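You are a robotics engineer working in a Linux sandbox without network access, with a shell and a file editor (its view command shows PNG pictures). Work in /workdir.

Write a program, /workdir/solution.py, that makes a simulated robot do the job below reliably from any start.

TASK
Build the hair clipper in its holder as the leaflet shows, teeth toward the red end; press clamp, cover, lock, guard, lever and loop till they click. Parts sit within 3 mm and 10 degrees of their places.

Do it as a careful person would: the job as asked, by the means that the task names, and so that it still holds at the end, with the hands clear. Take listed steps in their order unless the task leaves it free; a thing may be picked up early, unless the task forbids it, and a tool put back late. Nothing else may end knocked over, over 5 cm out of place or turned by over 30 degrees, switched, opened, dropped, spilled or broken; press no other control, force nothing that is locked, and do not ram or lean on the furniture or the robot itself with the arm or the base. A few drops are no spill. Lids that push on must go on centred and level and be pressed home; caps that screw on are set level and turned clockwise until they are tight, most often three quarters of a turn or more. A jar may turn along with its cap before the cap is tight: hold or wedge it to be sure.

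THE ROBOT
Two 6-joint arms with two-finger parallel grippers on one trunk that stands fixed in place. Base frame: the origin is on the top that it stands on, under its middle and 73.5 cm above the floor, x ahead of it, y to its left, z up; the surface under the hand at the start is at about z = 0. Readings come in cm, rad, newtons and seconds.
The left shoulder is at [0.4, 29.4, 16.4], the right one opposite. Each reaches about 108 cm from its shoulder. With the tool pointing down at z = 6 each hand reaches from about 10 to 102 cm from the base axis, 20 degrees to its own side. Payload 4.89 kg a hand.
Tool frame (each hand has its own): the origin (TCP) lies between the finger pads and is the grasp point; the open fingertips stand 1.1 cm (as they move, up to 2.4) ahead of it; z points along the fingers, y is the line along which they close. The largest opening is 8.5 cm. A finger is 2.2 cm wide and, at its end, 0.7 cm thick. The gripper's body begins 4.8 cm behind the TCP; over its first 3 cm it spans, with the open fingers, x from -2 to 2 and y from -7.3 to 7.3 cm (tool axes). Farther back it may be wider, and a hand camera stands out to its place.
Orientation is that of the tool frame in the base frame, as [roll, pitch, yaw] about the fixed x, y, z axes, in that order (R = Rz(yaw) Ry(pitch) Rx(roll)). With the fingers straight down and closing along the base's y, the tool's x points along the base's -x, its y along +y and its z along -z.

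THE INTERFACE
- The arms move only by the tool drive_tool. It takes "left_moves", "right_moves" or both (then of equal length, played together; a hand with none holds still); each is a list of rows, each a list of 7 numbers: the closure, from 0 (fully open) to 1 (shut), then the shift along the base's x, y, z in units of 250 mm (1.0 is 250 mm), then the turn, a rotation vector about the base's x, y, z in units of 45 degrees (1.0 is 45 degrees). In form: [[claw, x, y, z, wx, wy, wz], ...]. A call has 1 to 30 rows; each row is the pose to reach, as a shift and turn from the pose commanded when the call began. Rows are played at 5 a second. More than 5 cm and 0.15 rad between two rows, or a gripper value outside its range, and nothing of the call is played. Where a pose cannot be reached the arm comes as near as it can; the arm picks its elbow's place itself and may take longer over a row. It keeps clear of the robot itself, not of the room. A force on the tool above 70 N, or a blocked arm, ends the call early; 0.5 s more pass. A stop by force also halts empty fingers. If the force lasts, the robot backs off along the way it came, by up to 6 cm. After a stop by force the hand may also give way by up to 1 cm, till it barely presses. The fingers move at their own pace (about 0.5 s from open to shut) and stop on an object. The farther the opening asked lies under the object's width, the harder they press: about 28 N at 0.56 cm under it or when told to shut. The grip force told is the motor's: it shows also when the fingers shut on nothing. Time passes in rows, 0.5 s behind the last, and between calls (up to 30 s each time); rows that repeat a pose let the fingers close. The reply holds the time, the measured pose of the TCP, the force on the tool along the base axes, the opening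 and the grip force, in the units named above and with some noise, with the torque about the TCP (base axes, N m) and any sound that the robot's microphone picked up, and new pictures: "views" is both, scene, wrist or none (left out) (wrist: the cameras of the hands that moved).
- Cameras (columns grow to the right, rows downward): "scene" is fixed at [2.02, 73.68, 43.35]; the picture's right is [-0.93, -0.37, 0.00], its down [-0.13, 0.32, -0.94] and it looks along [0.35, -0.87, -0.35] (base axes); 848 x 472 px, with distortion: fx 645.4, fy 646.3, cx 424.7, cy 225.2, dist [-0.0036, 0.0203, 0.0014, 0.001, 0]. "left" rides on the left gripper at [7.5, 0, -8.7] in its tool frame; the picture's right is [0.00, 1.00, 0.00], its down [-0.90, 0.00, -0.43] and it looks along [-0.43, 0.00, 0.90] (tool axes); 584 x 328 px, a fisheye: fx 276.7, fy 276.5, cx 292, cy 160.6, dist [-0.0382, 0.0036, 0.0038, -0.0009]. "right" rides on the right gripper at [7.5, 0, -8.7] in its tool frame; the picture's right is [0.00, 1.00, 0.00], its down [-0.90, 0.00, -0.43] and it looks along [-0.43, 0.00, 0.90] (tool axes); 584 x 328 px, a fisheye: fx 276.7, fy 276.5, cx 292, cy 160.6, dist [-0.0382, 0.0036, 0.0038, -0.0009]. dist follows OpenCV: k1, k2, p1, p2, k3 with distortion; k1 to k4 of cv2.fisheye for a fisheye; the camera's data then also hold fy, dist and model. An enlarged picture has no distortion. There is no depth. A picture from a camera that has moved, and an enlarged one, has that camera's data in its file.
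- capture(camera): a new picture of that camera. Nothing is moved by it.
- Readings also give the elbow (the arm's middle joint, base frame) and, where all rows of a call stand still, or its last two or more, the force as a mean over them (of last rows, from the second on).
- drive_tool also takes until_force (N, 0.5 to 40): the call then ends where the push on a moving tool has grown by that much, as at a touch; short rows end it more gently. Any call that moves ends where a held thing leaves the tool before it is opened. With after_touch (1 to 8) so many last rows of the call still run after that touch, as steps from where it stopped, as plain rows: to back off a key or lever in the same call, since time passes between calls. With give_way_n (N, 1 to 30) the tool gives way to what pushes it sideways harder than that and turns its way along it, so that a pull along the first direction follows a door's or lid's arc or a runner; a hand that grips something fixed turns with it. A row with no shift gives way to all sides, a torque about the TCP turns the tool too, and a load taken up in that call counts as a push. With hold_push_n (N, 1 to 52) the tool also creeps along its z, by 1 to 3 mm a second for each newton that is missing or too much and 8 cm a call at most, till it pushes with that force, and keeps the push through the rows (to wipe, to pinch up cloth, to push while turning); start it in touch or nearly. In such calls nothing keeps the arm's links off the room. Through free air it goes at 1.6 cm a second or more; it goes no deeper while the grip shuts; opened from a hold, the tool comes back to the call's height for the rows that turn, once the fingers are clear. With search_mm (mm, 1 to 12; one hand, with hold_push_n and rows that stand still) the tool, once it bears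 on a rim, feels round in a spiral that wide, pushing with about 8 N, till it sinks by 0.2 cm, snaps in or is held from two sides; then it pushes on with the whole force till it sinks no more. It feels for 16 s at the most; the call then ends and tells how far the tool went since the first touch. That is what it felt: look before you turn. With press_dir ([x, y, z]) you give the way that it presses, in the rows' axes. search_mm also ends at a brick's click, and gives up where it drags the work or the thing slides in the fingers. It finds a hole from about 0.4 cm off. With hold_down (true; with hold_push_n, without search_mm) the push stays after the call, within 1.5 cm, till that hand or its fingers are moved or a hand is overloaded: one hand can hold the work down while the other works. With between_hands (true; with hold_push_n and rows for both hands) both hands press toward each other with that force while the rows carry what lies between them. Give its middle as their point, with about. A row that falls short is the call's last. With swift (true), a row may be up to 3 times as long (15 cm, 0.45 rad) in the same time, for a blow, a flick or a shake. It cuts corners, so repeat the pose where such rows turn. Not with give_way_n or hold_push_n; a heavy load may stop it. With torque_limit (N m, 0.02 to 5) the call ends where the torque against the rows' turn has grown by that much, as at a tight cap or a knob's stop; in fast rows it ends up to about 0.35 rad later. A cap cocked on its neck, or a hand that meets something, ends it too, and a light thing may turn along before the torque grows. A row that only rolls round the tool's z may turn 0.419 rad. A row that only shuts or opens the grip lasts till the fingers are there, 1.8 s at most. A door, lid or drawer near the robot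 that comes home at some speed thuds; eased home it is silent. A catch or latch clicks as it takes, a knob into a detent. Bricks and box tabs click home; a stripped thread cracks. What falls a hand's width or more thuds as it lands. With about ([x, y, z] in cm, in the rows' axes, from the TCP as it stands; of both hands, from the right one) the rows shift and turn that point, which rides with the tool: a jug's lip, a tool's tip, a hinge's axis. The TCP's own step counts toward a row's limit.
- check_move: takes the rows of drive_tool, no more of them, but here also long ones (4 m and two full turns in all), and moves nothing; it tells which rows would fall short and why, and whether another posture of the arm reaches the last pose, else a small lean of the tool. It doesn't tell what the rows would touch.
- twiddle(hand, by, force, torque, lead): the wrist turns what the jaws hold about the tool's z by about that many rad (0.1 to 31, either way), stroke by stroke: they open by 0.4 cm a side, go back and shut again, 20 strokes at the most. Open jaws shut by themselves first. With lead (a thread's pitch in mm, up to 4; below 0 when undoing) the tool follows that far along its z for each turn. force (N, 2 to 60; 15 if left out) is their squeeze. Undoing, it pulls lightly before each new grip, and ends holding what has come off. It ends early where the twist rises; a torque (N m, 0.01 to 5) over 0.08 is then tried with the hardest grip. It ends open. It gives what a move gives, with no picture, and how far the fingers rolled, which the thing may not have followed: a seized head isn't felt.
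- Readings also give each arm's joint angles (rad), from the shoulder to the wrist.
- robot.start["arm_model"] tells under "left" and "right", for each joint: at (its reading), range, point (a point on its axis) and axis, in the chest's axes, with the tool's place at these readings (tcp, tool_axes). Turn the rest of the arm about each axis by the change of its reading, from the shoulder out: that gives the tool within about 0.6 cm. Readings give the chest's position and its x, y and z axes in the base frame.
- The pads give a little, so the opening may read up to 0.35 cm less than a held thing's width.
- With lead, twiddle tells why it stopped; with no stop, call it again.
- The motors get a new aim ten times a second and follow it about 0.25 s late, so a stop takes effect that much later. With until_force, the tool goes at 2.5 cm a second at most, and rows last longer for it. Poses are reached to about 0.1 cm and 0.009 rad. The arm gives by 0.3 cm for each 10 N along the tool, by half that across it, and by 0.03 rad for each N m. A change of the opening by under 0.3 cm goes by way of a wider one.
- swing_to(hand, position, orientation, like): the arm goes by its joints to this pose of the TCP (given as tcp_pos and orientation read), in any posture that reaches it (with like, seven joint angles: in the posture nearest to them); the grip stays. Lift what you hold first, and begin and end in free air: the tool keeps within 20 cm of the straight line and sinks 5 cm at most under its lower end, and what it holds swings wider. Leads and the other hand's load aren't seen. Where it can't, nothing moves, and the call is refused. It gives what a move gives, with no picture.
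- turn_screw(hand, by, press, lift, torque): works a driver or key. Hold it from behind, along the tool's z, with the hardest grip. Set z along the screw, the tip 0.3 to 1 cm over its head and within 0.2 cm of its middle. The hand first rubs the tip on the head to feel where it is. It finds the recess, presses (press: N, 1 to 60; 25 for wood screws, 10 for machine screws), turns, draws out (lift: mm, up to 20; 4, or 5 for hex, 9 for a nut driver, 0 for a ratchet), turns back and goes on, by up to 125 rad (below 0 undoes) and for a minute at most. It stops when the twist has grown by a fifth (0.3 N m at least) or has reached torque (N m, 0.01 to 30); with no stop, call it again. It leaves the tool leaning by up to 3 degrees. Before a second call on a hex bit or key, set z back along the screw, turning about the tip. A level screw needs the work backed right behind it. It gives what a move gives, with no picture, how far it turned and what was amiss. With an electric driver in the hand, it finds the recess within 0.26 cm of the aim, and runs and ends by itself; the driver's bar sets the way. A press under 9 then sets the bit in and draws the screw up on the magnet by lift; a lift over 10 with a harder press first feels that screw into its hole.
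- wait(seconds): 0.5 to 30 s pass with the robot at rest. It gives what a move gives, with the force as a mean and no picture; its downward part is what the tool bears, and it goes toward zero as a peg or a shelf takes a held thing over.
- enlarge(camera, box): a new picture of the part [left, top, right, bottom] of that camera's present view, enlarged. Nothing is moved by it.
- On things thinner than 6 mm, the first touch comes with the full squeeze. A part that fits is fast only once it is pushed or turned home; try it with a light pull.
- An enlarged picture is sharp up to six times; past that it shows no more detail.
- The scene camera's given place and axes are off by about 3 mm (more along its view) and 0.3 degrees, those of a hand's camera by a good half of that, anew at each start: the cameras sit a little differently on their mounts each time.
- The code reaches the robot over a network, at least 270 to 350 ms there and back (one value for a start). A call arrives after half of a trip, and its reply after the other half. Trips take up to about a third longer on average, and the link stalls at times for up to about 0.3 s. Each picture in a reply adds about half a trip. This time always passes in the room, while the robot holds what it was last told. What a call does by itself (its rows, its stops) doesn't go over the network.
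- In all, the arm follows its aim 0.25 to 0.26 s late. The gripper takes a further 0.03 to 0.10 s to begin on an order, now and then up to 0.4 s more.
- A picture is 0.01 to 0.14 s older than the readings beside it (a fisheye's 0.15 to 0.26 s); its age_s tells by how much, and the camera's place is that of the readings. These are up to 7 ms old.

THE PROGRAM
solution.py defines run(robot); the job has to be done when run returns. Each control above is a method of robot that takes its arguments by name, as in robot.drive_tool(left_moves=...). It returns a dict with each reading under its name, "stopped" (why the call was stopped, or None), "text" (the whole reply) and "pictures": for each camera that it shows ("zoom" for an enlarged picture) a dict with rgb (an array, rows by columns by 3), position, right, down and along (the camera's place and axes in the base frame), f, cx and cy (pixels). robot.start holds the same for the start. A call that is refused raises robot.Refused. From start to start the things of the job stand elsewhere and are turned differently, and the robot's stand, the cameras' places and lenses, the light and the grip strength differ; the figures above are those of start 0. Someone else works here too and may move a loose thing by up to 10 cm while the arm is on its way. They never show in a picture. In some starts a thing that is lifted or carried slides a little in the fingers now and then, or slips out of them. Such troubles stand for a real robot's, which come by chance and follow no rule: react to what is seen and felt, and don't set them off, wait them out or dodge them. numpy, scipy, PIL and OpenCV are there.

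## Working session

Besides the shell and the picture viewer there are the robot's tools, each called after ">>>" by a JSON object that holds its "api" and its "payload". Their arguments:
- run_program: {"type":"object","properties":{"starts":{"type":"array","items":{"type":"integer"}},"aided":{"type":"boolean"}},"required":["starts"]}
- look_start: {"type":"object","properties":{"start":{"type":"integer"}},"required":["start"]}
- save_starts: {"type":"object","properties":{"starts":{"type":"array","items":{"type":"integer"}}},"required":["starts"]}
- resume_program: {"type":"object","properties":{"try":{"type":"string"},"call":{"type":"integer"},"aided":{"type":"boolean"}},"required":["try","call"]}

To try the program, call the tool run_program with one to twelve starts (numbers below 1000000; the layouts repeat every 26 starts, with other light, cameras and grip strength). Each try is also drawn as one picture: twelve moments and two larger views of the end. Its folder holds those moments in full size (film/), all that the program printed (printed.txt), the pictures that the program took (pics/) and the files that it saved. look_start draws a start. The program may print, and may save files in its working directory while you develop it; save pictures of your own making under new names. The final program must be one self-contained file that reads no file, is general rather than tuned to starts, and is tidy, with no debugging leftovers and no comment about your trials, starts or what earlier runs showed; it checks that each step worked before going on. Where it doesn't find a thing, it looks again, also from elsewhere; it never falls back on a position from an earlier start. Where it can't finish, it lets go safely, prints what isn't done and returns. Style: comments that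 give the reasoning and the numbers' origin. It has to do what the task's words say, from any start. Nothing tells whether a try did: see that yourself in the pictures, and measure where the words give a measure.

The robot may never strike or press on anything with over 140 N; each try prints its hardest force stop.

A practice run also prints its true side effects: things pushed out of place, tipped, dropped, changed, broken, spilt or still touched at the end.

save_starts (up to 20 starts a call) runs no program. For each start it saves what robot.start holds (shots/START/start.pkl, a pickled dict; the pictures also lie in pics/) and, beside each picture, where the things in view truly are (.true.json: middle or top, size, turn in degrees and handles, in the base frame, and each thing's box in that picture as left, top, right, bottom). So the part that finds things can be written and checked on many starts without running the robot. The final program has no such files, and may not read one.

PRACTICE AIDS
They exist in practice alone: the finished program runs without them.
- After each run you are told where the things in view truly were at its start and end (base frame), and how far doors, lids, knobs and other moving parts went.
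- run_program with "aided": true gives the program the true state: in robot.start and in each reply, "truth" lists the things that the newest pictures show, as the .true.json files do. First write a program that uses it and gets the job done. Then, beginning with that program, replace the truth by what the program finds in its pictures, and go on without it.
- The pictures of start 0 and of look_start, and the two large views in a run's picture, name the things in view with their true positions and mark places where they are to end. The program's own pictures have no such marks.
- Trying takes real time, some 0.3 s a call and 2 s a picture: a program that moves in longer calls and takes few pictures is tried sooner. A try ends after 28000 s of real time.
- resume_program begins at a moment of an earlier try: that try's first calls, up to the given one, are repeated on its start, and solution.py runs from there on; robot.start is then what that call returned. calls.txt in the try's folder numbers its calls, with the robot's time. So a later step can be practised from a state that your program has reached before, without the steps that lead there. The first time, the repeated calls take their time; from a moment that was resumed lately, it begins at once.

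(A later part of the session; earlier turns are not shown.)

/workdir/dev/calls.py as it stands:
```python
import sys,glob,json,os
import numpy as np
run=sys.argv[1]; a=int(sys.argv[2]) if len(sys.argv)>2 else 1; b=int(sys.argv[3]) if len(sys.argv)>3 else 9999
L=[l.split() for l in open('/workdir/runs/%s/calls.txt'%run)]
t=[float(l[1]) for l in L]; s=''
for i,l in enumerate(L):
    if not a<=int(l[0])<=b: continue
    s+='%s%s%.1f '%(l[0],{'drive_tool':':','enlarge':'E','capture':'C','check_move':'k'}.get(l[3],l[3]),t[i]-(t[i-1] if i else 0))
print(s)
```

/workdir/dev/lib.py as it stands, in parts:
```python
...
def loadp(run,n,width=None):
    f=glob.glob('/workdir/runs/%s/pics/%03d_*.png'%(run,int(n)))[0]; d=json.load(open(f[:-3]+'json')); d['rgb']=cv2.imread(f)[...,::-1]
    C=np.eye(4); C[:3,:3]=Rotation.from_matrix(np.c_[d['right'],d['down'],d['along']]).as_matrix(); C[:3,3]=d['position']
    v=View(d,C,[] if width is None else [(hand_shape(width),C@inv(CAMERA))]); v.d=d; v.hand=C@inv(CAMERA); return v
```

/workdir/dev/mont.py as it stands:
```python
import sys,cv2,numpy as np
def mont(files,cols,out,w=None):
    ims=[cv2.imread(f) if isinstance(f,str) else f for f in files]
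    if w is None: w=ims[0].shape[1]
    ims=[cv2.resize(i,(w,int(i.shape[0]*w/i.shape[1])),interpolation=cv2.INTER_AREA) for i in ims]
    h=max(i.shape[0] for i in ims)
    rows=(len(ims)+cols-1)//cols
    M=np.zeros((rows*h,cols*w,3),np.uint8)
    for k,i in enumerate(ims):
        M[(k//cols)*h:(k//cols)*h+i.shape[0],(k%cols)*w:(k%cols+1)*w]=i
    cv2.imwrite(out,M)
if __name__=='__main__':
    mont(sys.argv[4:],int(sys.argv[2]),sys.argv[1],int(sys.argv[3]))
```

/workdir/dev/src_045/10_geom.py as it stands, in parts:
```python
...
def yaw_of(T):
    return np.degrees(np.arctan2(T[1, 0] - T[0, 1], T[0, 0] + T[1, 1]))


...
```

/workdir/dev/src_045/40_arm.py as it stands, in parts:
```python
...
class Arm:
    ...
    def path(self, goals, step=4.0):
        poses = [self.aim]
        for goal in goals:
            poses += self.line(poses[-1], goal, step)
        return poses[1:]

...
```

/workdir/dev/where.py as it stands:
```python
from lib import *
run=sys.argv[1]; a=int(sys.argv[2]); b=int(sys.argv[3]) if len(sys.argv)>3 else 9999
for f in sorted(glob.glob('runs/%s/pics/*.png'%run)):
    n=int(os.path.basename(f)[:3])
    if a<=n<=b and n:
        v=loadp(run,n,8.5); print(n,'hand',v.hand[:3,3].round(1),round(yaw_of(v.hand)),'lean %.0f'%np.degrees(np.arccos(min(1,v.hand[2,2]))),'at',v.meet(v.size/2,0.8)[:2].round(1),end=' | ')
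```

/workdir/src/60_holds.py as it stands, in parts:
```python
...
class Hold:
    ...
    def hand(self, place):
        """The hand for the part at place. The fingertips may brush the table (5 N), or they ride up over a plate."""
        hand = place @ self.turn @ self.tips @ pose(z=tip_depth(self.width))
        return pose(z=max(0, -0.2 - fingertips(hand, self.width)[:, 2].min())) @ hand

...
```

```bash
cd /workdir && sed -n 1400,1918p solution.py
```

```text
        self.parts = leaflet_steps()
        self.holder = holder_shape()
        self.holder_at = None
        self.shell_in_holder = SHELL_IN_HOLDER
        self.built = []
        self.lying = {}     # where the parts on the table were last seen
        self.lost_at = {}   # where a part that is missing was last known to be
        self.missed = []    # (part, point): where a close look did not find it
        self.rest = {}      # where thin parts have lain, and so where their rest stands
        self.holds = []     # the ways to take the part whose turn it is
        self.hold = None    # that of them by which it is in the hand
        self.before = None  # an arm and its views of the holder from before that part
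        self.pinched = []   # the hand poses by which it has been tried to take that part off the holder
        self.just_fallen = False

    def seat_of(self, part):
        return self.holder_at @ self.shell_in_holder @ part.seat

    def travel(self, goal, heights=HEIGHTS, **options):
        """By the shortest free way; where the robot finds its own body in that, by a higher one."""
        load = None if self.hold is None else apply(self.hold.held, self.hold.part.box)
        way = self.room.route(self.arm, goal, load, heights)
        try:
            self.arm.go(*way, step=4.0 if load is None else 3.0, **options)
        except OutOfReach:
            if len(heights) < 3 or len(way) == 1:
                raise
            self.travel(goal, heights[2:], **options)

    def use(self, arm):
        """One arm works while the other rests."""
        if arm is not self.arm:
            self.travel(self.room.rest_pose(self.arm))
            self.arm = arm

    # ------------------------------------------------------------ looking round

    def survey(self):
        """Each arm in turn looks over its half of the table and learns how its camera sits."""
        for arm in self.arms:
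            arm.go(pose(z=max(0, 34 - arm.pose[2, 3])) @ arm.pose)      # well over the leaflets, 26.5 cm high
        wide, found = [], []
        for arm in self.arms[::-1]:
            self.use(arm)
            for x, y in ((30, 25), (26, 8), (34, 15)):
                self.travel(pose(x, y * arm.side, 50))
                wide.append(arm.look())
                self.room.leaflets = find_leaflets(wide)
                if self.holder_at is None:
                    self.holder_at = find_holder(wide[-1], self.holder)
                if self.room.leaflets and self.holder_at is not None:
                    break
            else:
                raise Failed("the holder or the leaflet is not to be seen")
            self.room.leaflets.sort(key=lambda T: abs(T[1, 3] - self.holder_at[1, 3]))     # this job's first
            self.room.right = find_right_edge(wide[0], self.arms[1].base)
            self.room.front = apply(self.room.leaflets[0], LEAFLET_CORNERS)[:, 0].max()
            found += self.sweep(self.parts)
            self.calibrate()
        share_out(found, self.lying)

    def sweep(self, parts):
        """Sightings on this arm's half of the table: from outside and from inside, to see round the arm's base."""
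        side, found = self.arm.side, []
        for hand, y in ((pose(25, 8 * side, 50, 90 * side), 14), (pose(34, 42.2 * side + 3.7, 50, -90 * side), 34)):
            self.travel(hand)
            for x in (15, 48):
                found += self.sight(np.array([x, y * side, 0.0]), 22, parts)
        return found

    def sight(self, point, radius, parts):
        view = self.arm.look_at(point, radius)
        balls = np.vstack([arm.balls(arm.pose, arm.opening)[6:] for arm in self.arms] + [PEDESTAL])
        solids = [(LEAFLET_CORNERS, T) for T in self.room.leaflets] + [(self.holder.hull, self.holder_at)]
        found = sightings(view, free_table(view, self.room, balls, solids), parts)

        def doubts(part, T):
            return sum(part is missed and np.linalg.norm(apply(T, part.shape.middle) - point) < 3
                       for missed, point in self.missed)

        def foreign(T):
            """What lies before the middle of another job's leaflet belongs to that job."""
            return any(abs((inv(leaflet) @ T)[0, 3]) < LEAFLET_HALF_WIDTH / 2 for leaflet in self.room.leaflets[1:])
        return [(merit * 0.7 ** doubts(part, T), part, T) for merit, part, T in found if not foreign(T)]

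    def search(self, part):
        """Looks round where the part was last known to be, and then over the whole table."""
        if sum(missed is part for missed, _ in self.missed) > 6:
            raise Failed("it is not to be found where a hand can get at it")
        self.arm.opening = OPEN
        if part in self.lost_at:
            x, y = self.lost_at.pop(part)
            over = [pose(x, y, 34, yaw) @ pose(-back) for back in (6, 14) for yaw in (0, 45, -45, 90, -90, 135, -135)]
            with suppress(Stopped):     # to look, any pose near there and ahead of the trunk will do
                self.travel(max(over, key=lambda T: (T[0, 3] > 8, self.room.ease(self.arm, T))))
            share_out([s for s in self.sight(np.array([x, y, 0]), 15, [part]) if s[0] > 0.4], self.lying)
        if part not in self.lying:
            found = []
            for arm in sorted(self.arms, key=lambda arm: arm is not self.arm):
                self.use(arm)
                found += self.sweep(self.parts[len(self.built):])
            self.lying = {}
            share_out(found, self.lying)
        if part not in self.lying:
            raise Failed("it is nowhere to be seen")

    def holder_views(self):
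        """The holder from over either end."""
        arm, middle, views = self.arm, apply(self.holder_at, [0, 0, 4]), []
        arm.opening = OPEN
        # Along the picture's long side; the fingers are toward the leaflet, and the camera is away from it.
        yaw = wrap(yaw_of(self.holder_at) + 90, 180)
        for shift in (13 * arm.side, -13 * arm.side):
            self.travel(pose(*middle[:2], 34, yaw) @ pose(-3, shift))
            views.append(arm.look_at(middle, 17))
        return views

    def calibrate(self):
        """Finds how the camera sits on its mount, and the holder's exact place, from four sides of the holder."""
        arm, views = self.arm, []
        arm.opening = OPEN
        sides = [(camera_over(apply(self.holder_at, [x, 0, 2]), yaw_of(self.holder_at) + turn, distance), x, distance)
                 for x, turn, distance in ((0, 90, 26), (6, 0, 18), (-6, 180, 18), (0, -90, 26))]
        for T, x, distance in sorted(sides, key=lambda side: arm.wrist(side[0]) * arm.side):
            point = apply(self.holder_at, [x, 0, 2])
            options = [camera_over(point, yaw_of(T) + turn, distance + more)
                       for more in (0, 8) for turn in (0, 25, -25)]
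            self.travel(max(options, key=lambda T: self.room.ease(arm, T)))
            view = arm.look_at(point, distance / 2)
            views.append((view, view.camera, place_of(view, self.holder, self.holder_at, 1.5, (-2, 0, 2))[0]))
        # The mount is off by about 0.15 cm and 3 mrad; the holder stands level on the table.
        spread, u = np.array([0.2, 0.2, 0.3, 0.005, 0.005, 0.005, 0.5, 0.5, 0.03, 0, 0, 0.02]), np.zeros(12)
        start = views[0][2]

        def misfit(u):
            misses = []
            for (view, camera, _), (points, pixels, normals, _) in zip(views, seen):
                view.camera = camera @ twist(u[:6])
                miss = view.project(apply(start @ twist(u[6:]), points)) - pixels
                misses.append((miss * normals).sum(1) / view.scale(start[:3, 3]))
            return np.concatenate(misses)
        for first, reach, tolerance in ((True, 0.1, 0.2), (False, 0.1, 0.04), (False, 0.08, 0.03)):
            seen = []
            for view, camera, alone in views:
                view.camera = camera @ twist(u[:6])
                seen.append(matches(view, self.holder, alone if first else start @ twist(u[6:]), reach))
            u = settle(misfit, np.concatenate([s[3] for s in seen]), u, spread, tolerance)
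        arm.mount, self.holder_at = arm.mount @ twist(u[:6]), start @ twist(u[6:])

    # ------------------------------------------------------------ picking up

    def boxes_around(self, part):
        boxes = [(T, other.low, other.high) for other, T in self.lying.items() if other is not part]
        boxes += [(T, other.low - [0, 0, REST_HEIGHT], other.high * [1, 1, 0]) for other, T in self.rest.items()
                  if not (other is part and part in self.lying and on_the_rest(part, self.lying[part]))]
        boxes.append((self.holder_at, -np.r_[HOLDER_FOOT, 0], np.r_[HOLDER_FOOT, 1.2]))
        return boxes + [(self.holder_at, (-11.5, -3.5, 0), (10.5, 3, BUILT_HEIGHT))]

    def choose(self, part):
        """The best hold that the robot, too, finds in reach; its arm is then the one at work."""
        place, boxes = self.lying[part], self.boxes_around(part)
        while hold := best_hold(self.holds, place, self.room, boxes, self.seat_of(part), self.arm):
            self.use(hold.arm)
            self.arm.opening, (look, *rest) = hold.opening, hold.approach(place)
            with suppress(Stopped):
                if self.arm.can_reach(*self.room.route(self.arm, look), *rest):
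                    return hold
            self.holds = [other for other in self.holds if other.key != hold.key]
        self.holds = holds_of(part, self.arms)
        self.lose(part, doubt=True)
        return None

    def lose(self, part, doubt):
        """The part is to be sought anew. doubt: what was taken for it may be something else."""
        middle = apply(self.lying.pop(part), part.shape.middle)
        self.lost_at[part] = middle[:2]
        if part.taken_from or any(missed is part for missed, _ in self.missed):
            part.fallen = True      # it may have been knocked over unnoticed
        if doubt:
            self.missed.append((part, middle))

    def back_off(self):
        """Leaves a spot on the table or the holder along the fingers, with their opening as it is."""
        if self.arm.aim[2, 3] < BUILT_HEIGHT + 2.5:
            self.arm.go(self.arm.aim @ pose(z=8), step=3.0)

    def pick(self, part):
        """One try at taking the part from the table. A hold that has failed counts as worse from then on."""
        self.back_off()
        if part not in self.lying:
            if self.just_fallen and self.take_off_holder(part):
                return
            self.just_fallen = False
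            self.search(part)
        hold = self.choose(part)
        if hold is None:
            return
        with suppress(Stopped):
            self.arm.opening = min(OPEN, hold.width + 3)
            self.travel(hold.approach(self.lying[part])[0])
            looker = self.arm
            again = self.recognise(part) and self.choose(part)
            if not again or self.arm is not looker:     # each arm goes by what its own camera sees
                return
            hold = again
            if self.grasp(part, hold):
                return
        for other in self.holds:
            other.cost += 12 * (other.key == hold.key) + 5 * (other.direct and hold.direct)
        if part.fallen and part in self.lying:
            self.lose(part, doubt=False)

    def take_off_holder(self, part):
        """Tells whether the part has fallen onto the holder, and if so tries once to take it from there."""
        arm, before = self.before
        self.use(arm)
        section = perched(before, self.holder_views(), self.holder_at)
        if section is None or len(self.pinched) > 7:
            return False
        solids = [(self.holder, self.holder_at)] + [(other.shape, self.seat_of(other)) for other in self.built]
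        boxes = self.boxes_around(part)[:-2]

        def cost(pinch):
            tried = sum(abs(wrap(yaw_of(pinch.at) - yaw_of(T), 180)) < 20 for T in self.pinched)
            return pinch.cost + 3 * tried + pinch.trouble(pinch.at, self.room, boxes)
        pinch = min(pinches_of(part, arm, section, solids), key=cost, default=None)
        if pinch is None or cost(pinch) == np.inf:
            return False
        self.pinched.append(pinch.at)
        arm.opening, above = pinch.opening, pose(z=3) @ pinch.at
        self.travel(pose(z=2) @ above, until_force=8)
        arm.go(above, until_force=5)
        arm.trim(above, 0.07)
        self.close_on(pinch, pinch.at)
        return True

    def recognise(self, part):
        """Looks at where the part was last seen, and notes where it lies now."""
        view = self.arm.look_at(apply(self.lying[part], part.shape.middle), part.shape.reach + 2)
        T, quality = recognised(view, part, self.lying[part])
        if quality > part.enough:
            self.lying[part] = T
        else:
            self.lose(part, doubt=True)
        return part in self.lying

    def close_view(self, part, T):
        return self.arm.look_at(apply(T, part.shape.middle), min(7, part.shape.reach + 1))

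    def grasp(self, part, hold):
        """Down to just over the part, a last look, further down and close; tells whether the part is held."""
        arm, shape, T = self.arm, part.shape, self.lying[part]
        self.travel(hold.approach(T)[1], until_force=8)
        T, quality = fit(self.close_view(part, T), shape, T, [0.2, 0.2, 0, 0, 0, 0.05], about=shape.pivot(T))
        if quality < part.enough:
            return False
        _, _, above, hand = hold.approach(T)
        arm.go(above)
        arm.trim(above, 0.07)
        if not self.close_on(hold, hand):
            return False
        if on_the_rest(part, self.lying.pop(part)):
            self.rest[part] = T
        part.taken_from.append(apply(T, shape.middle))
        # The pads have centred and squared it; it still lies at its level.
        moved = arm.pose @ inv(hand)
        T = pose(*apply(moved, T[:3, 3])[:2], T[2, 3], yaw_of(moved)) @ pose(*-T[:3, 3]) @ T @ hold.turn
        view = self.close_view(part, T)
        T, _ = fit(view, shape, T, [0.1, 0.1, 0, 0, 0, 0.02], about=shape.pivot(T))
        hold.held, hold.imprint = inv(arm.pose) @ T, imprint(view, shape, T)
        return True

    def close_on(self, hold, hand):
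        """Feels its way down to the hand pose and closes the fingers; tells whether they have the part."""
        arm, opening = self.arm, self.arm.opening
        arm.advance(hand[:3, 3] - arm.pose[:3, 3], 5, 0.4)
        if np.linalg.norm(hand[:3, 3] - arm.pose[:3, 3]) < 0.4:
            arm.trim(hand, 0.06, 4)
            arm.fingers(hold.width)     # touch first: shut at one go, the fingers strike the part against the table
            arm.fingers(hold.narrowest - SQUEEZE)
            if self.holding(hold):
                self.hold, hold.snaps_before = hold, arm.heard.count("snap")
                return True
            arm.fingers(opening)
        return False

    def holding(self, hold):
        return hold.narrowest - 0.35 < self.arm.width < hold.widest + 0.35

    def let_go(self, spare):
        self.arm.fingers(self.hold.widest + spare)
        self.hold = None

    def in_fingers(self, view):
        """Notes where the part is in the hand now; tells whether it is still fit to be built in."""
        hold, hand = self.hold, self.arm.pose
        about = hand @ pose(*apply(hold.held, hold.part.shape.middle))
        # It has stayed, slid down or along, or turned about the closing line. One picture can't tell a mix of these
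        # from none, and as highlights wander, each has to fit better by a margin.
        guesses = [(pose(), [0.03, 0.03, 0, 0, 0, 0.005], 0)]
        guesses += [(pose(z=-z), [0.015, 0.03, 0.15, 0, 0, 0.005], 0.12) for z in (0.25, 0.5, 0.75, 1)]
        guesses += [(pose(x), [0.15, 0.03, 0, 0, 0, 0.005], 0.15) for x in (-0.3, 0.3)]
        guesses += [(pitch(turn), [0.05, 0.03, 0.05, 0, 0.1, 0.005], 0.22) for turn in (-24, -12, 12, 24)]
        held, best = hold.held, 0.35
        for move, spread, margin in guesses:
            T, quality = fit(view, hold.imprint, about @ move @ inv(about) @ hand @ held, spread, about=about @ move)
            if quality - margin > best:
                hold.held, best = inv(hand) @ T, quality - margin
        return best > 0.35 and abs(hold.held[0, 2]) < 0.1

    def free_spots(self, hand, resting, choosy):
        """Spots for the held part, the nearest first. choosy: only those where the best next hold is easy, and
        away from where the part has been taken from, as it may have been out of reach there."""
        arm, hold, part = self.arm, self.hold, self.hold.part
        boxes, seat, load = self.boxes_around(part), self.seat_of(part), apply(hold.held, part.box)
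        following = [other for other in self.holds if can_lean(other.hand(resting))]
        least = min((other.cost for other in following), default=0)
        following = [other for other in following if other.cost < least + 8]
        spots = [(np.hypot(*(arm.pose[:2, 3] - (x, y))) + abs(turn) / 30, pose(x, y, 0, yaw_of(arm.pose) + turn))
                 for x in range(14, 53, 3) for y in range(-33, 34, 3) for turn in range(-135, 181, 45)]
        for _, spot in sorted(spots, key=lambda spot: spot[0]):
            if choosy and min(np.hypot(*(spot[:2, 3] - point[:2])) for point in part.taken_from) < 6:
                continue
            balls = np.c_[apply(spot @ resting, part.box), np.full(len(part.box), 3.0 if choosy else 1.5)]
            if any(gap_to_box(balls, *box) < 0 for box in boxes) or hold.trouble(spot @ hand, self.room, boxes) > 3:
                continue
            if choosy and all(other.trouble_at(spot @ resting, self.room, boxes, seat) > 1 for other in following):
                continue
            with suppress(Stopped):
                if arm.can_reach(*self.room.route(arm, pose(z=2) @ spot @ hand, load), spot @ hand):
                    yield spot

    def move_aside(self):
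        """Sets the held part down on a free spot, as near to upright as the hand can lean."""
        arm, hold, part = self.arm, self.hold, self.hold.part
        self.back_off()
        self.holds = holds_of(part, self.arms)
        for leans, choosy in ((LEANS, True), (LEANS, False), ((0, 0), False)):
            hand, resting = hold.setting_down(leans)
            spot = next(self.free_spots(hand, resting, choosy), None)
            if spot is not None:
                break
        else:
            raise Failed("there is no free spot to set it down")
        self.travel(pose(z=2) @ spot @ hand)
        arm.advance([0, 0, -2.3 - 2 * hold.slack], 3)
        if not upright(arm.pose @ hold.held) or arm.pose[2, 3] > hand[2, 3] + 0.5:
            part.fallen = True
        self.let_go(SPARE_OPENING)
        if part.name == "loop" and part.fallen and hold.misses:
            # It looks the same either way up, so that it has not clicked is the only sign that it lies upside down.
            resting = part.shape.stance(resting @ twist([0, 0, 0, np.pi, 0, 0]))
        self.lying[part] = spot @ resting

    # ------------------------------------------------------------ building in

    def site(self, view, built, hiders=()):
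        """Where this picture has the holder and the shell. Taken from the same picture as the part in the hand,
        what is left of the camera's error drops out between them."""
        shell = self.parts[0]
        hiders = list(hiders) + [(part.shape, self.seat_of(part)) for part in built[1:]]
        in_holder = [(shell.shape, self.seat_of(shell))] if built else []
        H, _ = fit(view, self.holder, self.holder_at, [0.05, 0.05, 0, 0, 0, 0.003], hiders + in_holder)
        S = H @ self.shell_in_holder
        if built:
            # It has 0.1 cm of play. Its parallel edges invite a fit that is off by a wall's thickness, so any
            # other than the one from where it was last seen has to be clearly better.
            centred = H @ SHELL_IN_HOLDER
            starts = [(S, 0)] + [(centred @ pose(x, y), 0.05) for x, y in 0.1 * AROUND]
            fits = [(*fit(view, shell.shape, T, [0.05, 0.05, 0, 0, 0, 0.005], hiders), margin) for T, margin in starts]
            fits = [(T, share - margin) for T, share, margin in fits
                    if np.linalg.norm((T - centred)[:2, 3]) < 0.17 and (share > 0.42 or not margin)]
            S, _ = max(fits, key=lambda f: f[1], default=(centred, 0))
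        return H, S

    def site_view(self, part, point):
        return self.arm.look_at(point, 6.5 if part.shape.reach > 5 else 4.5)

    def seat_seen(self, view, part):
        hiders = [(part.shape, self.arm.pose @ self.hold.held)]
        _, S = self.site(view, self.built, hiders)
        if part.name == "guard":
            # It clips onto the steel plate, which has some play on its pins.
            plate, lock = self.built[-2:]
            hiders.append((lock.shape, S @ lock.seat))
            S = fit(view, plate.shape, S @ plate.seat, [0.05, 0.1, 0, 0, 0, 0.02], hiders)[0] @ inv(plate.seat)
        return S @ part.seat

    def lower(self, part, goal):
        """Brings the hand down to the goal; tells whether the part is home."""
        arm = self.arm

        def gap():
            return arm.pose[2, 3] - goal[2, 3] - part.drop

        def clicked():
            return arm.heard.count("snap") > self.hold.snaps_before

        def entered(x, y):
            above = pose(x, y, part.entry + 0.3) @ goal
            arm.go(above)
            arm.trim(above)
            if part.on_tab:
                arm.advance([0, 0, -0.75], 2, 0.06)
                return gap() < part.entry - 0.3 or clicked()
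            arm.advance([0, 0, -part.entry - 0.6], 5 if part.clicks else 3)
            return gap() < HOME or clicked()

        # Feeling round takes 8 N, too much for a tab: there the hole is sought by light touches.
        tries = spiral(9, 0.05, 2.0 * self.hold.misses) if part.on_tab else np.zeros((2, 2))
        if not any(entered(x, y) for x, y in tries):
            if part.on_tab:
                return False
            arm.feel_round()
        if not part.clicks:
            return gap() < HOME
        # At some 24 N the parts begin to slide in the fingers, and the guard levers the lock off.
        for force in (9, 14):
            if not clicked() and gap() > -0.4:
                arm.advance([0, 0, -gap() - 0.2 - GIVE * force], force, 0.1)
        if not clicked():
            # Where the push has tipped the clipper, the catch may take as it comes level again.
            arm.go(pose(z=max(0.3, gap() + 0.3)) @ goal, step=0.15)
            if clicked():
                arm.go(goal, step=0.15)
        return clicked()

    def insert(self, part):
        """One try at putting the held part on its seat and letting go; tells whether it is there."""
        arm, hold, hover = self.arm, self.hold, pose(z=5 if part.on_tab else part.entry + 1.5)
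        self.travel(hover @ self.seat_of(part) @ inv(hold.held))
        if not self.holding(hold):
            raise Slipped(f"the {part.name} is no longer in the hand")
        view = self.site_view(part, apply(arm.pose @ hold.held, part.shape.middle) - [0, 0, hover[2, 3] / 2.5])
        hold.direct = self.in_fingers(view)
        if not (hold.direct and self.lower(part, self.seat_seen(view, part) @ inv(hold.held))):
            return False
        hand = arm.pose
        self.let_go(0.6)
        arm.go(pose(z=2) @ arm.aim)
        arm.opening = OPEN
        arm.go(pose(z=2.5) @ arm.aim)
        if part.clicks or self.seated(part):
            self.built.append(part)
            return True
        # It lies askew where it was let go: it is taken out, and taken anew from the table.
        arm.opening, hold.direct = hold.width + 0.6, False
        arm.go(pose(z=2) @ hand)
        if not self.close_on(hold, hand):
            raise Slipped(f"the {part.name} is not where it was let go")
        return False

    def seated(self, part):
        """Whether a part that has no click is on its seat: no other pose may fit the picture better."""
        shape, view = part.shape, self.site_view(part, apply(self.seat_of(part), part.shape.middle))
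        H, S = self.site(view, self.built + [part])
        T, quality = fit(view, shape, S @ part.seat, [0.15, 0.15, 0, 0.02, 0.02, 0.05])
        for roll, tilt in ((0, 0), (0.2, 0), (-0.2, 0), (0, 0.2), (0, -0.2)):
            about = shape.pivot(T) @ twist([0, 0, 0.3 if roll or tilt else part.entry, roll, tilt, 0])
            U, better = fit(view, shape, about @ inv(shape.pivot(T)) @ T, [0.2, 0.2, 0.05, 0.05, 0.05, 0.05],
                            about=about)
            if quality < 0.3 or better > quality + 0.1 and apart(shape, U, T) > 0.3:
                return False
        self.shell_in_holder = inv(H) @ S
        return True

    def press_again(self):
        """After the sound of a catch that opens: presses the catches of the head home again, with shut fingertips."""
        arm = self.arm
        for _ in range(3):
            if "pop" not in self.arms[0].heard + self.arms[1].heard:
                return
            self.arms[0].heard = self.arms[1].heard = ""
            for part in [part for part in self.built if part.name in ("cover", "lock", "guard")]:
                top = apply(self.seat_of(part), [min(0, part.grip[0][0, 3]), 0, part.high[2]])
                arm.opening = 0
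                self.travel(pose(*top, yaw_of(arm.aim)) @ pose(z=tip_depth(0) + 1))
                arm.advance([0, 0, -1.6], 9, 0.1)
        raise Failed("a catch keeps opening")

    def build_in(self, part):
        self.holds, self.pinched, self.just_fallen = holds_of(part, self.arms), [], False
        self.before = self.arm, self.holder_views()
        for _ in range(30):
            try:
                if self.hold is None:
                    self.pick(part)
                elif not self.hold.direct or self.hold.misses == 3:
                    self.move_aside()
                else:
                    self.hold.misses += 1
                    if self.insert(part):
                        return
            except Slipped:
                self.hold, part.fallen, self.just_fallen = None, True, True
                self.lost_at[part] = self.arm.pose[:2, 3]
            except Stopped:
                pass    # the next round goes on from where the hand has got to
        raise Failed("it would not go in")

    def run(self):
        troubles = (Failed, Stopped, self.robot.Refused)
        try:
            self.survey()
            for part in self.parts[len(self.built):]:
                self.build_in(part)
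                self.press_again()
        except troubles as trouble:
            print(f"Stopped: {trouble}. Not built in:", ", ".join(part.name for part in self.parts[len(self.built):]))
        if self.hold is not None:
            with suppress(*troubles):
                self.move_aside()
        with suppress(*troubles):
            self.back_off()
            self.travel(self.room.rest_pose(self.arm))


def run(robot):
    Job(robot).run()
```

```bash
cd /workdir && cat > dev/slips.py <<'EOF'
from lib import *
import sys
for run in sorted(glob.glob('runs/%s_start*'%sys.argv[1])):
    run=os.path.basename(run)
    seq=[]
    for f in sorted(glob.glob('runs/%s/pics/*.png'%run)):
        n=int(os.path.basename(f)[:3])
        if not n: continue
        v=loadp(run,n,8.5)
        seq.append((n,v.hand[:3,3],yaw_of(v.hand),np.degrees(np.arccos(min(1,v.hand[2,2])))))
    # holder views: pairs at z=34 that lie 26 cm apart
    pairs=[i for i in range(len(seq)-1) if abs(seq[i][1][2]-34)<0.6 and abs(seq[i+1][1][2]-34)<0.6 and abs(np.linalg.norm(seq[i][1]-seq[i+1][1])-26)<1]
    print(run,'holder view pairs',len(pairs))
    out=[]
    for k,i in enumerate(pairs):
        j=pairs[k+1] if k+1<len(pairs) else len(seq)
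        out.append('%d:[%s]'%(seq[i][0],' '.join('%.0f'%s[1][2] for s in seq[i+2:j])))
    print('   ',' '.join(out))
EOF
python3 dev/slips.py 045
```

```text
045_start161 holder view pairs 14
    58:[13 7 3 8 10] 89:[13 6 3 8 11] 126:[14 6 4 9 12] 161:[14 6 4 9 12] 209:[13 6 3 9 11] 245:[13 6 3 10] 274:[13 6 13 34 13 6 3 10] 317:[12 5 3 13 5 3 11 12] 372:[13 5 3 10 12] 412:[14 6 4 12 4 2 10 12] 469:[13 5 3 11] 499:[12 5 2 12 5 2 10] 551:[13 5 2 12] 585:[13 5 3 12]
045_start162 holder view pairs 16
    57:[13 7 3 8 10] 86:[13 6 13 34 13 6 3] 121:[34 11 5 3 13 6 3 8 11] 176:[14 6 4 9 12] 210:[13 6 3 9 11] 247:[13 6 3 9 11] 280:[13 5 3 10] 308:[12 6 2] 327:[34 12 6 2 10] 366:[13 5 2 11 12] 399:[13 5 3 10 12] 425:[13 5 3 10 12] 450:[13 5 3 11] 480:[13 6 3 12 5 2 10] 528:[12 5 2 12] 558:[13 5 3 12 12 13 5 3 12]
045_start163 holder view pairs 15
    58:[13 7 3 8 10] 85:[13 6 3 8 11] 127:[14 6 4 9 12] 156:[13 6 3 9 11] 186:[13 6 3] 203:[34 7 6 3 9 11] 243:[13 5 3 10] 276:[13 6 3 10] 309:[13 5 3 10 12] 337:[13 5 4 10 12] 367:[13 5 3 10 12] 400:[13 5 3 11] 428:[12 5 2 10] 457:[13 5 2 12] 484:[13 5 3 12]
045_start164 holder view pairs 14
    58:[13 7 3 8 10] 87:[13 6 3 8 11] 125:[13 6 4 9 12] 153:[13 6 3 9 11] 180:[13 6 3 9 11] 214:[13 5 3 10] 247:[12 6 2 10] 276:[13 5 3 13 5 3 11 12] 320:[13 5 3 10 12] 346:[13 5 3 10 12] 371:[13 5 3 11] 405:[12 5 2 10] 432:[13 5 2 12] 470:[13 5 3 12]
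045_start165 holder view pairs 14
    57:[13 7 3 8 10] 94:[13 6 3 8 11] 140:[14 6 4 9 12] 171:[13 6 3 9 11] 206:[14 6 4 9 12] 245:[13 6 13 34 13 6 3 10] 288:[12 6 2 9] 321:[13 5 3 11 12] 364:[13 5 3 10 12] 396:[13 5 3 10 12] 426:[13 5 3 11] 457:[12 5 2 10] 493:[12 5 2 12] 528:[13 5 3 12]
045_start167 holder view pairs 18
    57:[13 7 13 34 13 7 3] 95:[] 97:[50 50 50 50 50 50 50 50 13 7 3 8 10] 146:[13 6 3 8 11] 175:[14 6 4 10 12] 209:[12 6 3 13 6 3 9 11] 265:[13 6 3] 282:[] 285:[7 6 4 9 12] 314:[13 5 3 10] 340:[13 6 2 10 12 6 2 10 13 6 2 10] 412:[13 5 3 11 12] 439:[12 5 3 10 12] 468:[13 5 3 10 12] 499:[13 5 3 11] 529:[11 6 3 12 5 2 10] 586:[12 5 2 12] 616:[13 5 3 12]
045_start168 holder view pairs 14
    57:[13 7 3 8 10] 88:[13 6 3 8 11] 128:[14 6 4 9 12] 154:[13 6 3 9 11] 186:[13 6 3 9 11] 218:[13 5 3 10] 246:[13 6 2 9] 274:[13 5 3 13 5 3 11 12] 324:[14 5 4 10 12] 354:[13 5 3 10 12] 380:[13 5 3 11] 412:[12 5 2 10] 442:[12 5 2 12] 470:[11 5 3 12 5 3 12]
045_start169 holder view pairs 19
    57:[13 7 3 8 10] 97:[13 6 3] 120:[34 50 50 50 50 50 50 50 50 13 6 3 8 11] 178:[14 6 4 10 12] 206:[13 6 3 9 11] 244:[13 6 3 9 11] 273:[13 5 3 10] 311:[13 6 3 10] 347:[12 5 2 10 12] 377:[13 5 3 10 12] 402:[13 5 3 10 12] 432:[13 5 3 11] 465:[12 5 2 10 12 5 2 10] 517:[12 5 2 12] 548:[13 5 3] 573:[34 13 5 3] 596:[] 598:[13 5 3 12 12 11 5 3 12 6 34 11 6 3] 683:[34 12 5 3 12]
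045_start170 holder view pairs 14
    57:[13 7 3 8 10] 89:[13 6 3 8 11] 122:[14 6 4 9 12] 157:[12 6 3 13 6 3 9 11] 222:[14 6 3 9 9 12] 257:[12 6 3 13 6 3 10] 307:[13 6 2 10] 340:[12 5 3 13 5 3 11 12] 405:[14 5 3 10 12] 456:[14 6 3 10 12] 490:[13 5 3 11] 523:[12 5 2 10] 560:[13 5 2 12] 599:[13 5 3 12]
045_start171 holder view pairs 16
    57:[13 7 3 8 10] 96:[13 6 3] 120:[34 50 50 50 50 50 50 50 50 11 5 3 13 6 3] 184:[34 13 6 3 8 11] 233:[14 6 4 9 12] 268:[14 6 13 34 13 6 3 9 11] 313:[13 6 3 9 11] 357:[13 5 3 10] 385:[12 6 2 10] 414:[13 5 3 11 12] 448:[13 5 3 10 12] 489:[13 5 3 10 12] 538:[11 5 3 13 5 3 11] 602:[12 5 2 10] 641:[13 5 2 12] 677:[13 5 3 12 12 13 5 3 12]
045_start180 holder view pairs 14
    58:[12 7 3 13 7 3 8 10] 130:[13 6 3 8 11] 171:[14 6 4 9 12] 209:[13 6 3 13 6 3 9 11] 271:[13 6 3 9 11] 311:[13 6 3 10] 346:[12 6 3 10] 380:[13 4 2 11 12] 420:[12 6 3 10 12] 470:[13 5 3 10 12] 498:[13 5 3 11] 532:[12 5 2 10] 563:[13 5 3 12 5 2 12] 620:[13 13 5 3 12]
045_start181 holder view pairs 14
    57:[13 7 3 8 10] 94:[13 6 3 8 10 13 6 3 8 11] 180:[14 7 4 10 12] 216:[13 6 3 9 11] 249:[11 6 2 13 6 3 9 12] 324:[13 6 3 10] 356:[12 6 3 9] 390:[13 5 3 12 5 3 10 11] 455:[14 5 4 10 12] 488:[14 6 14 6 3 10 12] 542:[12 5 3 11] 574:[12 5 9 5 2 13 6 12 5 2 9] 655:[12 5 2 11] 693:[13 5 3 12]
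```

```bash
cd /workdir && python3 dev/where.py 045_start167 55 125; echo; python3 dev/calls.py 045_start167 40 110; echo; python3 dev/where.py 045_start167 262 312; echo; python3 dev/calls.py 045_start167 205 275; echo; ls runs/045_start167/pics/*.png | sed 's/.*\///' | tr '\n' ' ' | cut -c1-1500
```

```text
57 hand [32.   3.5 34. ] 0 lean 0 at [ 31.2 -16.3] | 59 hand [ 31.9 -22.5  33.9] 0 lean 0 at [31.2 -3.2] | 62 hand [43.7 14.2 12.7] -77 lean 0 at [42.1 14.2] | 66 hand [43.6 14.6  7.2] -77 lean 0 at [42.2 15.6] | 72 hand [43.6 14.6 12.7] 103 lean 0 at [42.6 15. ] | 75 hand [36.7 15.6 34. ] 0 lean 0 at [40.8 15.3] | 78 hand [42.3 20.  12.7] 103 lean 0 at [41.2 20.5] | 82 hand [42.2 20.1  7.3] 103 lean 0 at [41.  21.8] | 92 hand [42.3 20.1  2.8] 103 lean 0 at [41.4 19.9] | 95 hand [31.9  3.6 34. ] 0 lean 0 at [ 31.1 -16.4] | 97 hand [ 32.  -22.4  34. ] 0 lean 0 at [31.1 -3.3] | 100 hand [32.3  4.  34. ] 0 lean 0 at [36.3  3.7] | 102 hand [24.9  8.1 50. ] 90 lean 0 at [12.6  9.4] | 103 hand [24.9  8.1 50. ] 90 lean 0 at [54.3  8.1] | 108 hand [33.9 46.  50. ] -90 lean 0 at [10.3 37.7] | 109 hand [33.9 46.  50. ] -90 lean 0 at [50.7 37.3] | 113 hand [25.  -7.9 50. ] -90 lean 0 at [12.  -9.9] | 114 hand [25.  -7.9 50. ] -90 lean 0 at [54.3 -8.4] | 118 hand [ 33.9 -38.4  50. ] 90 lean 0 at [  9.8 -39.2] | 119 hand [ 33.9 -38.4  50. ] 90 lean 0 at [ 52.3 -38.5] | 123 hand [40.9 14.9 12.7] -81 lean 0 at [39.8 14.7] | 
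40E0.3 41:3.5 42E0.3 43k0.5 44:4.5 45E0.3 46k7.1 47:3.3 48E0.3 49:2.3 50k0.4 51:7.0 52:1.3 53E0.3 54:10.8 55E0.3 56k2.5 57:5.1 58E0.3 59k6.5 60:3.2 61E0.4 62:1.4 63:2.7 64:1.0 65:1.0 66:1.0 67:1.1 68:1.4 69:1.4 70E0.3 71:3.9 72:5.1 73E0.3 74:3.5 75E0.3 76:4.3 77E0.3 78:9.1 79E0.3 80E10.0 81:25.3 82:1.2 83E0.3 84E9.2 85:12.5 86:5.9 87E0.3 88E17.8 89:18.5 90:1.2 91E0.3 92E11.3 93k6.7 94:7.1 95E0.3 96k7.0 97:3.3 98E0.3 99:1.5 100:1.0 101:1.0 102:2.6 103:1.5 104:1.4 105E0.3 106:5.4 107E0.3 108:1.7 109:1.1 110:2.7 

262 hand [ 34.8 -11.8  11.4] -89 lean 1 at [ 35.1 -13.8] | 265 hand [ 31.9 -22.3  33.9] 0 lean 0 at [31.8 -2.6] | 267 hand [32.   3.7 33.9] 0 lean 0 at [ 31.7 -16.4] | 270 hand [ 21.1 -21.2  13.4] 149 lean 0 at [ 21.5 -21.3] | 273 hand [ 21.  -21.3   5.7] 148 lean 0 at [ 21.2 -21.2] | 279 hand [ 21.1 -21.3   3.4] 148 lean 0 at [ 21.  -21.1] | 282 hand [ 32.  -22.3  34. ] 0 lean 0 at [31.7 -2.7] | 285 hand [32.   3.6 34. ] 0 lean 0 at [ 31.9 -16.3] | 287 hand [ 17.5 -18.5  34. ] 0 lean 0 at [ 22.3 -18.7] | 290 hand [ 30.2 -28.1   7.2] -42 lean 60 at [ 21.7 -20.5] | 294 hand [ 21.7 -20.3   5.8] 137 lean 0 at [ 21.8 -20.3] | 301 hand [ 21.8 -20.4   3.5] 137 lean 0 at [ 21.7 -20.2] | 305 hand [35.1 -4.8  9.2] -90 lean 0 at [35. -8.] | 312 hand [35.1 -4.7 11.5] -90 lean 0 at [35.  -6.2] | 
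205:1.4 206:1.0 207:1.4 208:1.0 209:1.5 210:1.6 211E0.3 212:7.2 213:5.7 214E0.3 215:2.1 216:1.0 217:1.8 218:1.2 219:1.0 220:1.1 221:1.9 222:8.4 223:1.4 224:1.3 225:1.2 226E0.3 227:5.7 228E0.3 229:3.4 230E0.3 231k0.6 232:6.5 233E0.4 234k0.9 235:4.1 236E0.4 237:1.4 238:1.0 239:1.4 240:1.4 241:1.5 242E0.3 243:3.7 244:5.7 245E0.3 246:3.5 247E0.3 248:4.5 249E0.3 250k2.0 251:4.5 252E0.3 253k2.3 254:8.3 255:3.4 256E0.4 257:1.4 258:1.0 259:1.5 260:1.0 261:1.4 262:1.4 263E0.3 264:7.2 265:3.2 266E0.3 267:2.1 268:1.0 269:2.9 270:1.4 271:1.3 272:1.2 273E0.3 274:5.7 275E0.3 

000_left.png 000_right.png 000_scene.png 006_right.png 009_zoom.png 010_zoom.png 015_zoom.png 016_zoom.png 020_zoom.png 023_zoom.png 026_zoom.png 029_zoom.png 033_left.png 036_zoom.png 037_zoom.png 042_zoom.png 043_zoom.png 047_zoom.png 049_zoom.png 052_zoom.png 054_zoom.png 057_zoom.png 059_zoom.png 062_zoom.png 066_zoom.png 072_zoom.png 075_zoom.png 078_zoom.png 082_zoom.png 092_zoom.png 095_zoom.png 097_zoom.png 100_zoom.png 102_zoom.png 103_zoom.png 108_zoom.png 109_zoom.png 113_zoom.png 114_zoom.png 118_zoom.png 119_zoom.png 123_zoom.png 127_zoom.png 134_zoom.png 136_zoom.png 144_zoom.png 146_zoom.png 148_zoom.png 151_zoom.png 154_zoom.png 162_zoom.png 165_zoom.png 173_zoom.png 175_zoom.png 177_zoom.png 180_zoom.png 183_zoom.png 194_zoom.png 196_zoom.png 206_zoom.png 209_zoom.png 211_zoom.png 214_zoom.png 217_zoom.png 225_zoom.png 236_zoom.png 239_zoom.png 246_zoom.png 250_zoom.png 262_zoom.png 265_zoom.png 267_zoom.png 270_zoom.png 273_zoom.png 279_zoom.png 282_zoom.png 285_zoom.png 287_zoom.png 290_zoom.png 294_zoom.png 301_zoom.png 305_zoom.png 312_zoom.png 314_zoom.png 316_zoom.png 319_zoom.png 324_zoom.png 330_zoom.png 332_zoom.png 340_zoom.png 342_zoom.png 345_zoom.png 349_zoom.png 358_zoom.png 360_zoom.png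 369_zoom.png 372_zoom.png 378_zoom.png 381_zoom.png 390_zoom.png 393_zoom.png 398_zoom.png 400_zoom.png 412_zoom.png 414_zoom.png 417_zoom.png 420_zoom.png 426_zoom.png 428_zoom.png 437_zoom.png 439_zoom.png 442_zoom.png 445_zoom.png 448_zoom.png 458_zoom.png 46
```

```bash
cd /workdir && python3 dev/where.py 045_start169 545 720; echo; python3 dev/calls.py 045_start169 470 660
```

```text
548 hand [31.9 13.6 33.9] 0 lean 0 at [31.9 -6.1] | 550 hand [ 32.  -12.4  34. ] 0 lean 0 at [31.6  7.4] | 555 hand [23.5 32.1 12.6] 174 lean 0 at [23.4 32.2] | 558 hand [23.5 32.2  4.8] 174 lean 0 at [23.2 32.2] | 569 hand [23.6 32.2  2.6] 174 lean 0 at [23.2 32.3] | 573 hand [31.9 13.7 33.9] 0 lean 0 at [31.7 -6.2] | 575 hand [ 31.8 -12.2  34. ] 1 lean 0 at [31.7  7.2] | 577 hand [20.5 26.2 34. ] 0 lean 1 at [25.5 26.2] | 580 hand [35.4 32.7 12.6] -1 lean 0 at [35.8 32.6] | 583 hand [35.5 32.6  5. ] -1 lean 0 at [36.1 32.6] | 592 hand [35.7 32.5  2.7] -2 lean 0 at [36.1 32.5] | 596 hand [32.  13.5 34.1] 0 lean 0 at [31.8 -6. ] | 598 hand [ 32.  -12.5  33.8] 0 lean 0 at [31.5  7.4] | 600 hand [28.8 14.3 33.9] 0 lean 0 at [33.5 14.4] | 603 hand [35.6 20.2 12.5] -19 lean 0 at [35.8 20.2] | 606 hand [35.6 20.3  4.7] -20 lean 0 at [36.  20.2] | 615 hand [35.7 20.2  2.6] -20 lean 0 at [36.  20.1] | 617 hand [35.  11.1 11.8] -90 lean 0 at [35.   5.9] | 625 hand [35.  11.3 11.8] -90 lean 0 at [34.9  6.1] | 636 hand [29.2 24.8 11.3] -90 lean 30 at [29.2 18.7] | 639 hand [29.2 20.3  4.9] -90 lean 30 at [29.2 18.7] | 647 hand [29.3 19.7  2.6] -90 lean 30 at [29.3 18.5] | 656 hand [23.2 21.2 12.5] -89 lean 30 at [23.2 14.5] | 660 hand [24.2 16.9  5.8] -96 lean 34 at [24.8 15.2] | 665 hand [20.7 10.9 34. ] 46 lean 0 at [23.8 13.9] | 668 hand [26.2 21.2 11.2] -92 lean 30 at [24.8 15.4] | 671 hand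 [25.2 17.   6. ] -91 lean 30 at [24.9 15. ] | 677 hand [25.1 16.2  2.8] -91 lean 30 at [24.9 14.8] | 683 hand [32.2 13.5 33.8] 0 lean 0 at [31.6 -6.2] | 685 hand [ 32.1 -12.5  33.9] 0 lean 0 at [31.3  7.6] | 688 hand [19.7 20.2 33.9] 0 lean 0 at [24.2 20.1] | 691 hand [34.8 19.  12.5] -9 lean 0 at [35.  18.9] | 694 hand [35.  19.   4.8] -9 lean 0 at [35.2 18.8] | 700 hand [34.8 18.8  2.6] -8 lean 0 at [35.2 18.8] | 702 hand [35.1 11.4 11.7] -90 lean 0 at [35.1  6.2] | 
470:4.6 471E0.3 472:3.4 473E0.3 474k0.5 475:4.1 476E0.3 477k1.0 478:4.1 479E0.3 480:1.4 481:1.0 482:1.3 483:1.0 484:1.4 485:1.4 486E0.4 487:4.4 488E0.3 489:2.1 490:1.0 491:1.0 492:1.0 493:1.0 494:1.0 495:3.4 496:2.7 497:1.4 498:1.2 499:1.1 500:3.3 501E0.3 502:3.4 503E0.3 504:4.4 505k0.6 506:7.3 507:3.2 508E0.2 509k1.3 510:4.1 511E0.3 512:1.3 513:1.0 514:1.4 515:1.0 516:1.0 517:1.0 518:1.0 519:1.4 520:1.4 521E0.3 522:4.7 523:5.5 524:3.8 525E0.3 526:3.4 527E0.3 528:5.2 529E0.3 530k1.1 531:3.6 532E0.3 533k2.4 534:4.1 535E0.2 536:1.4 537:1.0 538:1.0 539:1.0 540:1.1 541:1.4 542:1.4 543:1.4 544E0.3 545:4.8 546:4.8 547E0.3 548:3.4 549E0.3 550:4.5 551E0.3 552k1.1 553:3.2 554E0.3 555k2.3 556:4.1 557E0.3 558:1.4 559:1.0 560:1.0 561:1.0 562:1.3 563:1.1 564:1.4 565:1.4 566E0.2 567:5.1 568E0.3 569:2.1 570:0.9 571:3.4 572:2.7 573:1.8 574:3.2 575:1.8 576E0.3 577k0.8 578:3.4 579:3.5 580:1.4 581:2.1 582:4.9 583k0.5 584:7.1 585:4.6 586E0.3 587k2.3 588:4.0 589E0.3 590:1.4 591:1.0 592:1.0 593:1.6 594:1.0 595:1.6 596:1.4 597E0.3 598:2.2 599k0.7 600:6.3 601:4.3 602:1.4 603:2.0 604k0.4 605:5.3 606E0.2 607k2.4 608:5.9 609E0.3 610:1.4 611:2.1 612:2.0 613:6.9 614E0.3 615k1.2 616:6.5 617E0.3 618k2.7 619:5.5 620E0.3 621:1.4 622:1.0 623:2.0 624:1.4 625:1.3 626E0.3 627:2.4 628:1.9 629:7.0 630:1.6 631:4.2 632E0.3 633:3.4 634E0.2 635:4.9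 636E0.3 637k1.0 638:3.4 639E0.3 640k2.5 641:4.1 642E0.3 643:1.4 644:1.0 645:1.4 646:1.4 647:1.4 648E0.3 649:5.2 650E0.3 651:2.1 652:1.0 653:1.0 654:3.4 655:2.3 656:1.4 657:1.2 658:1.2 659:4.9 
```

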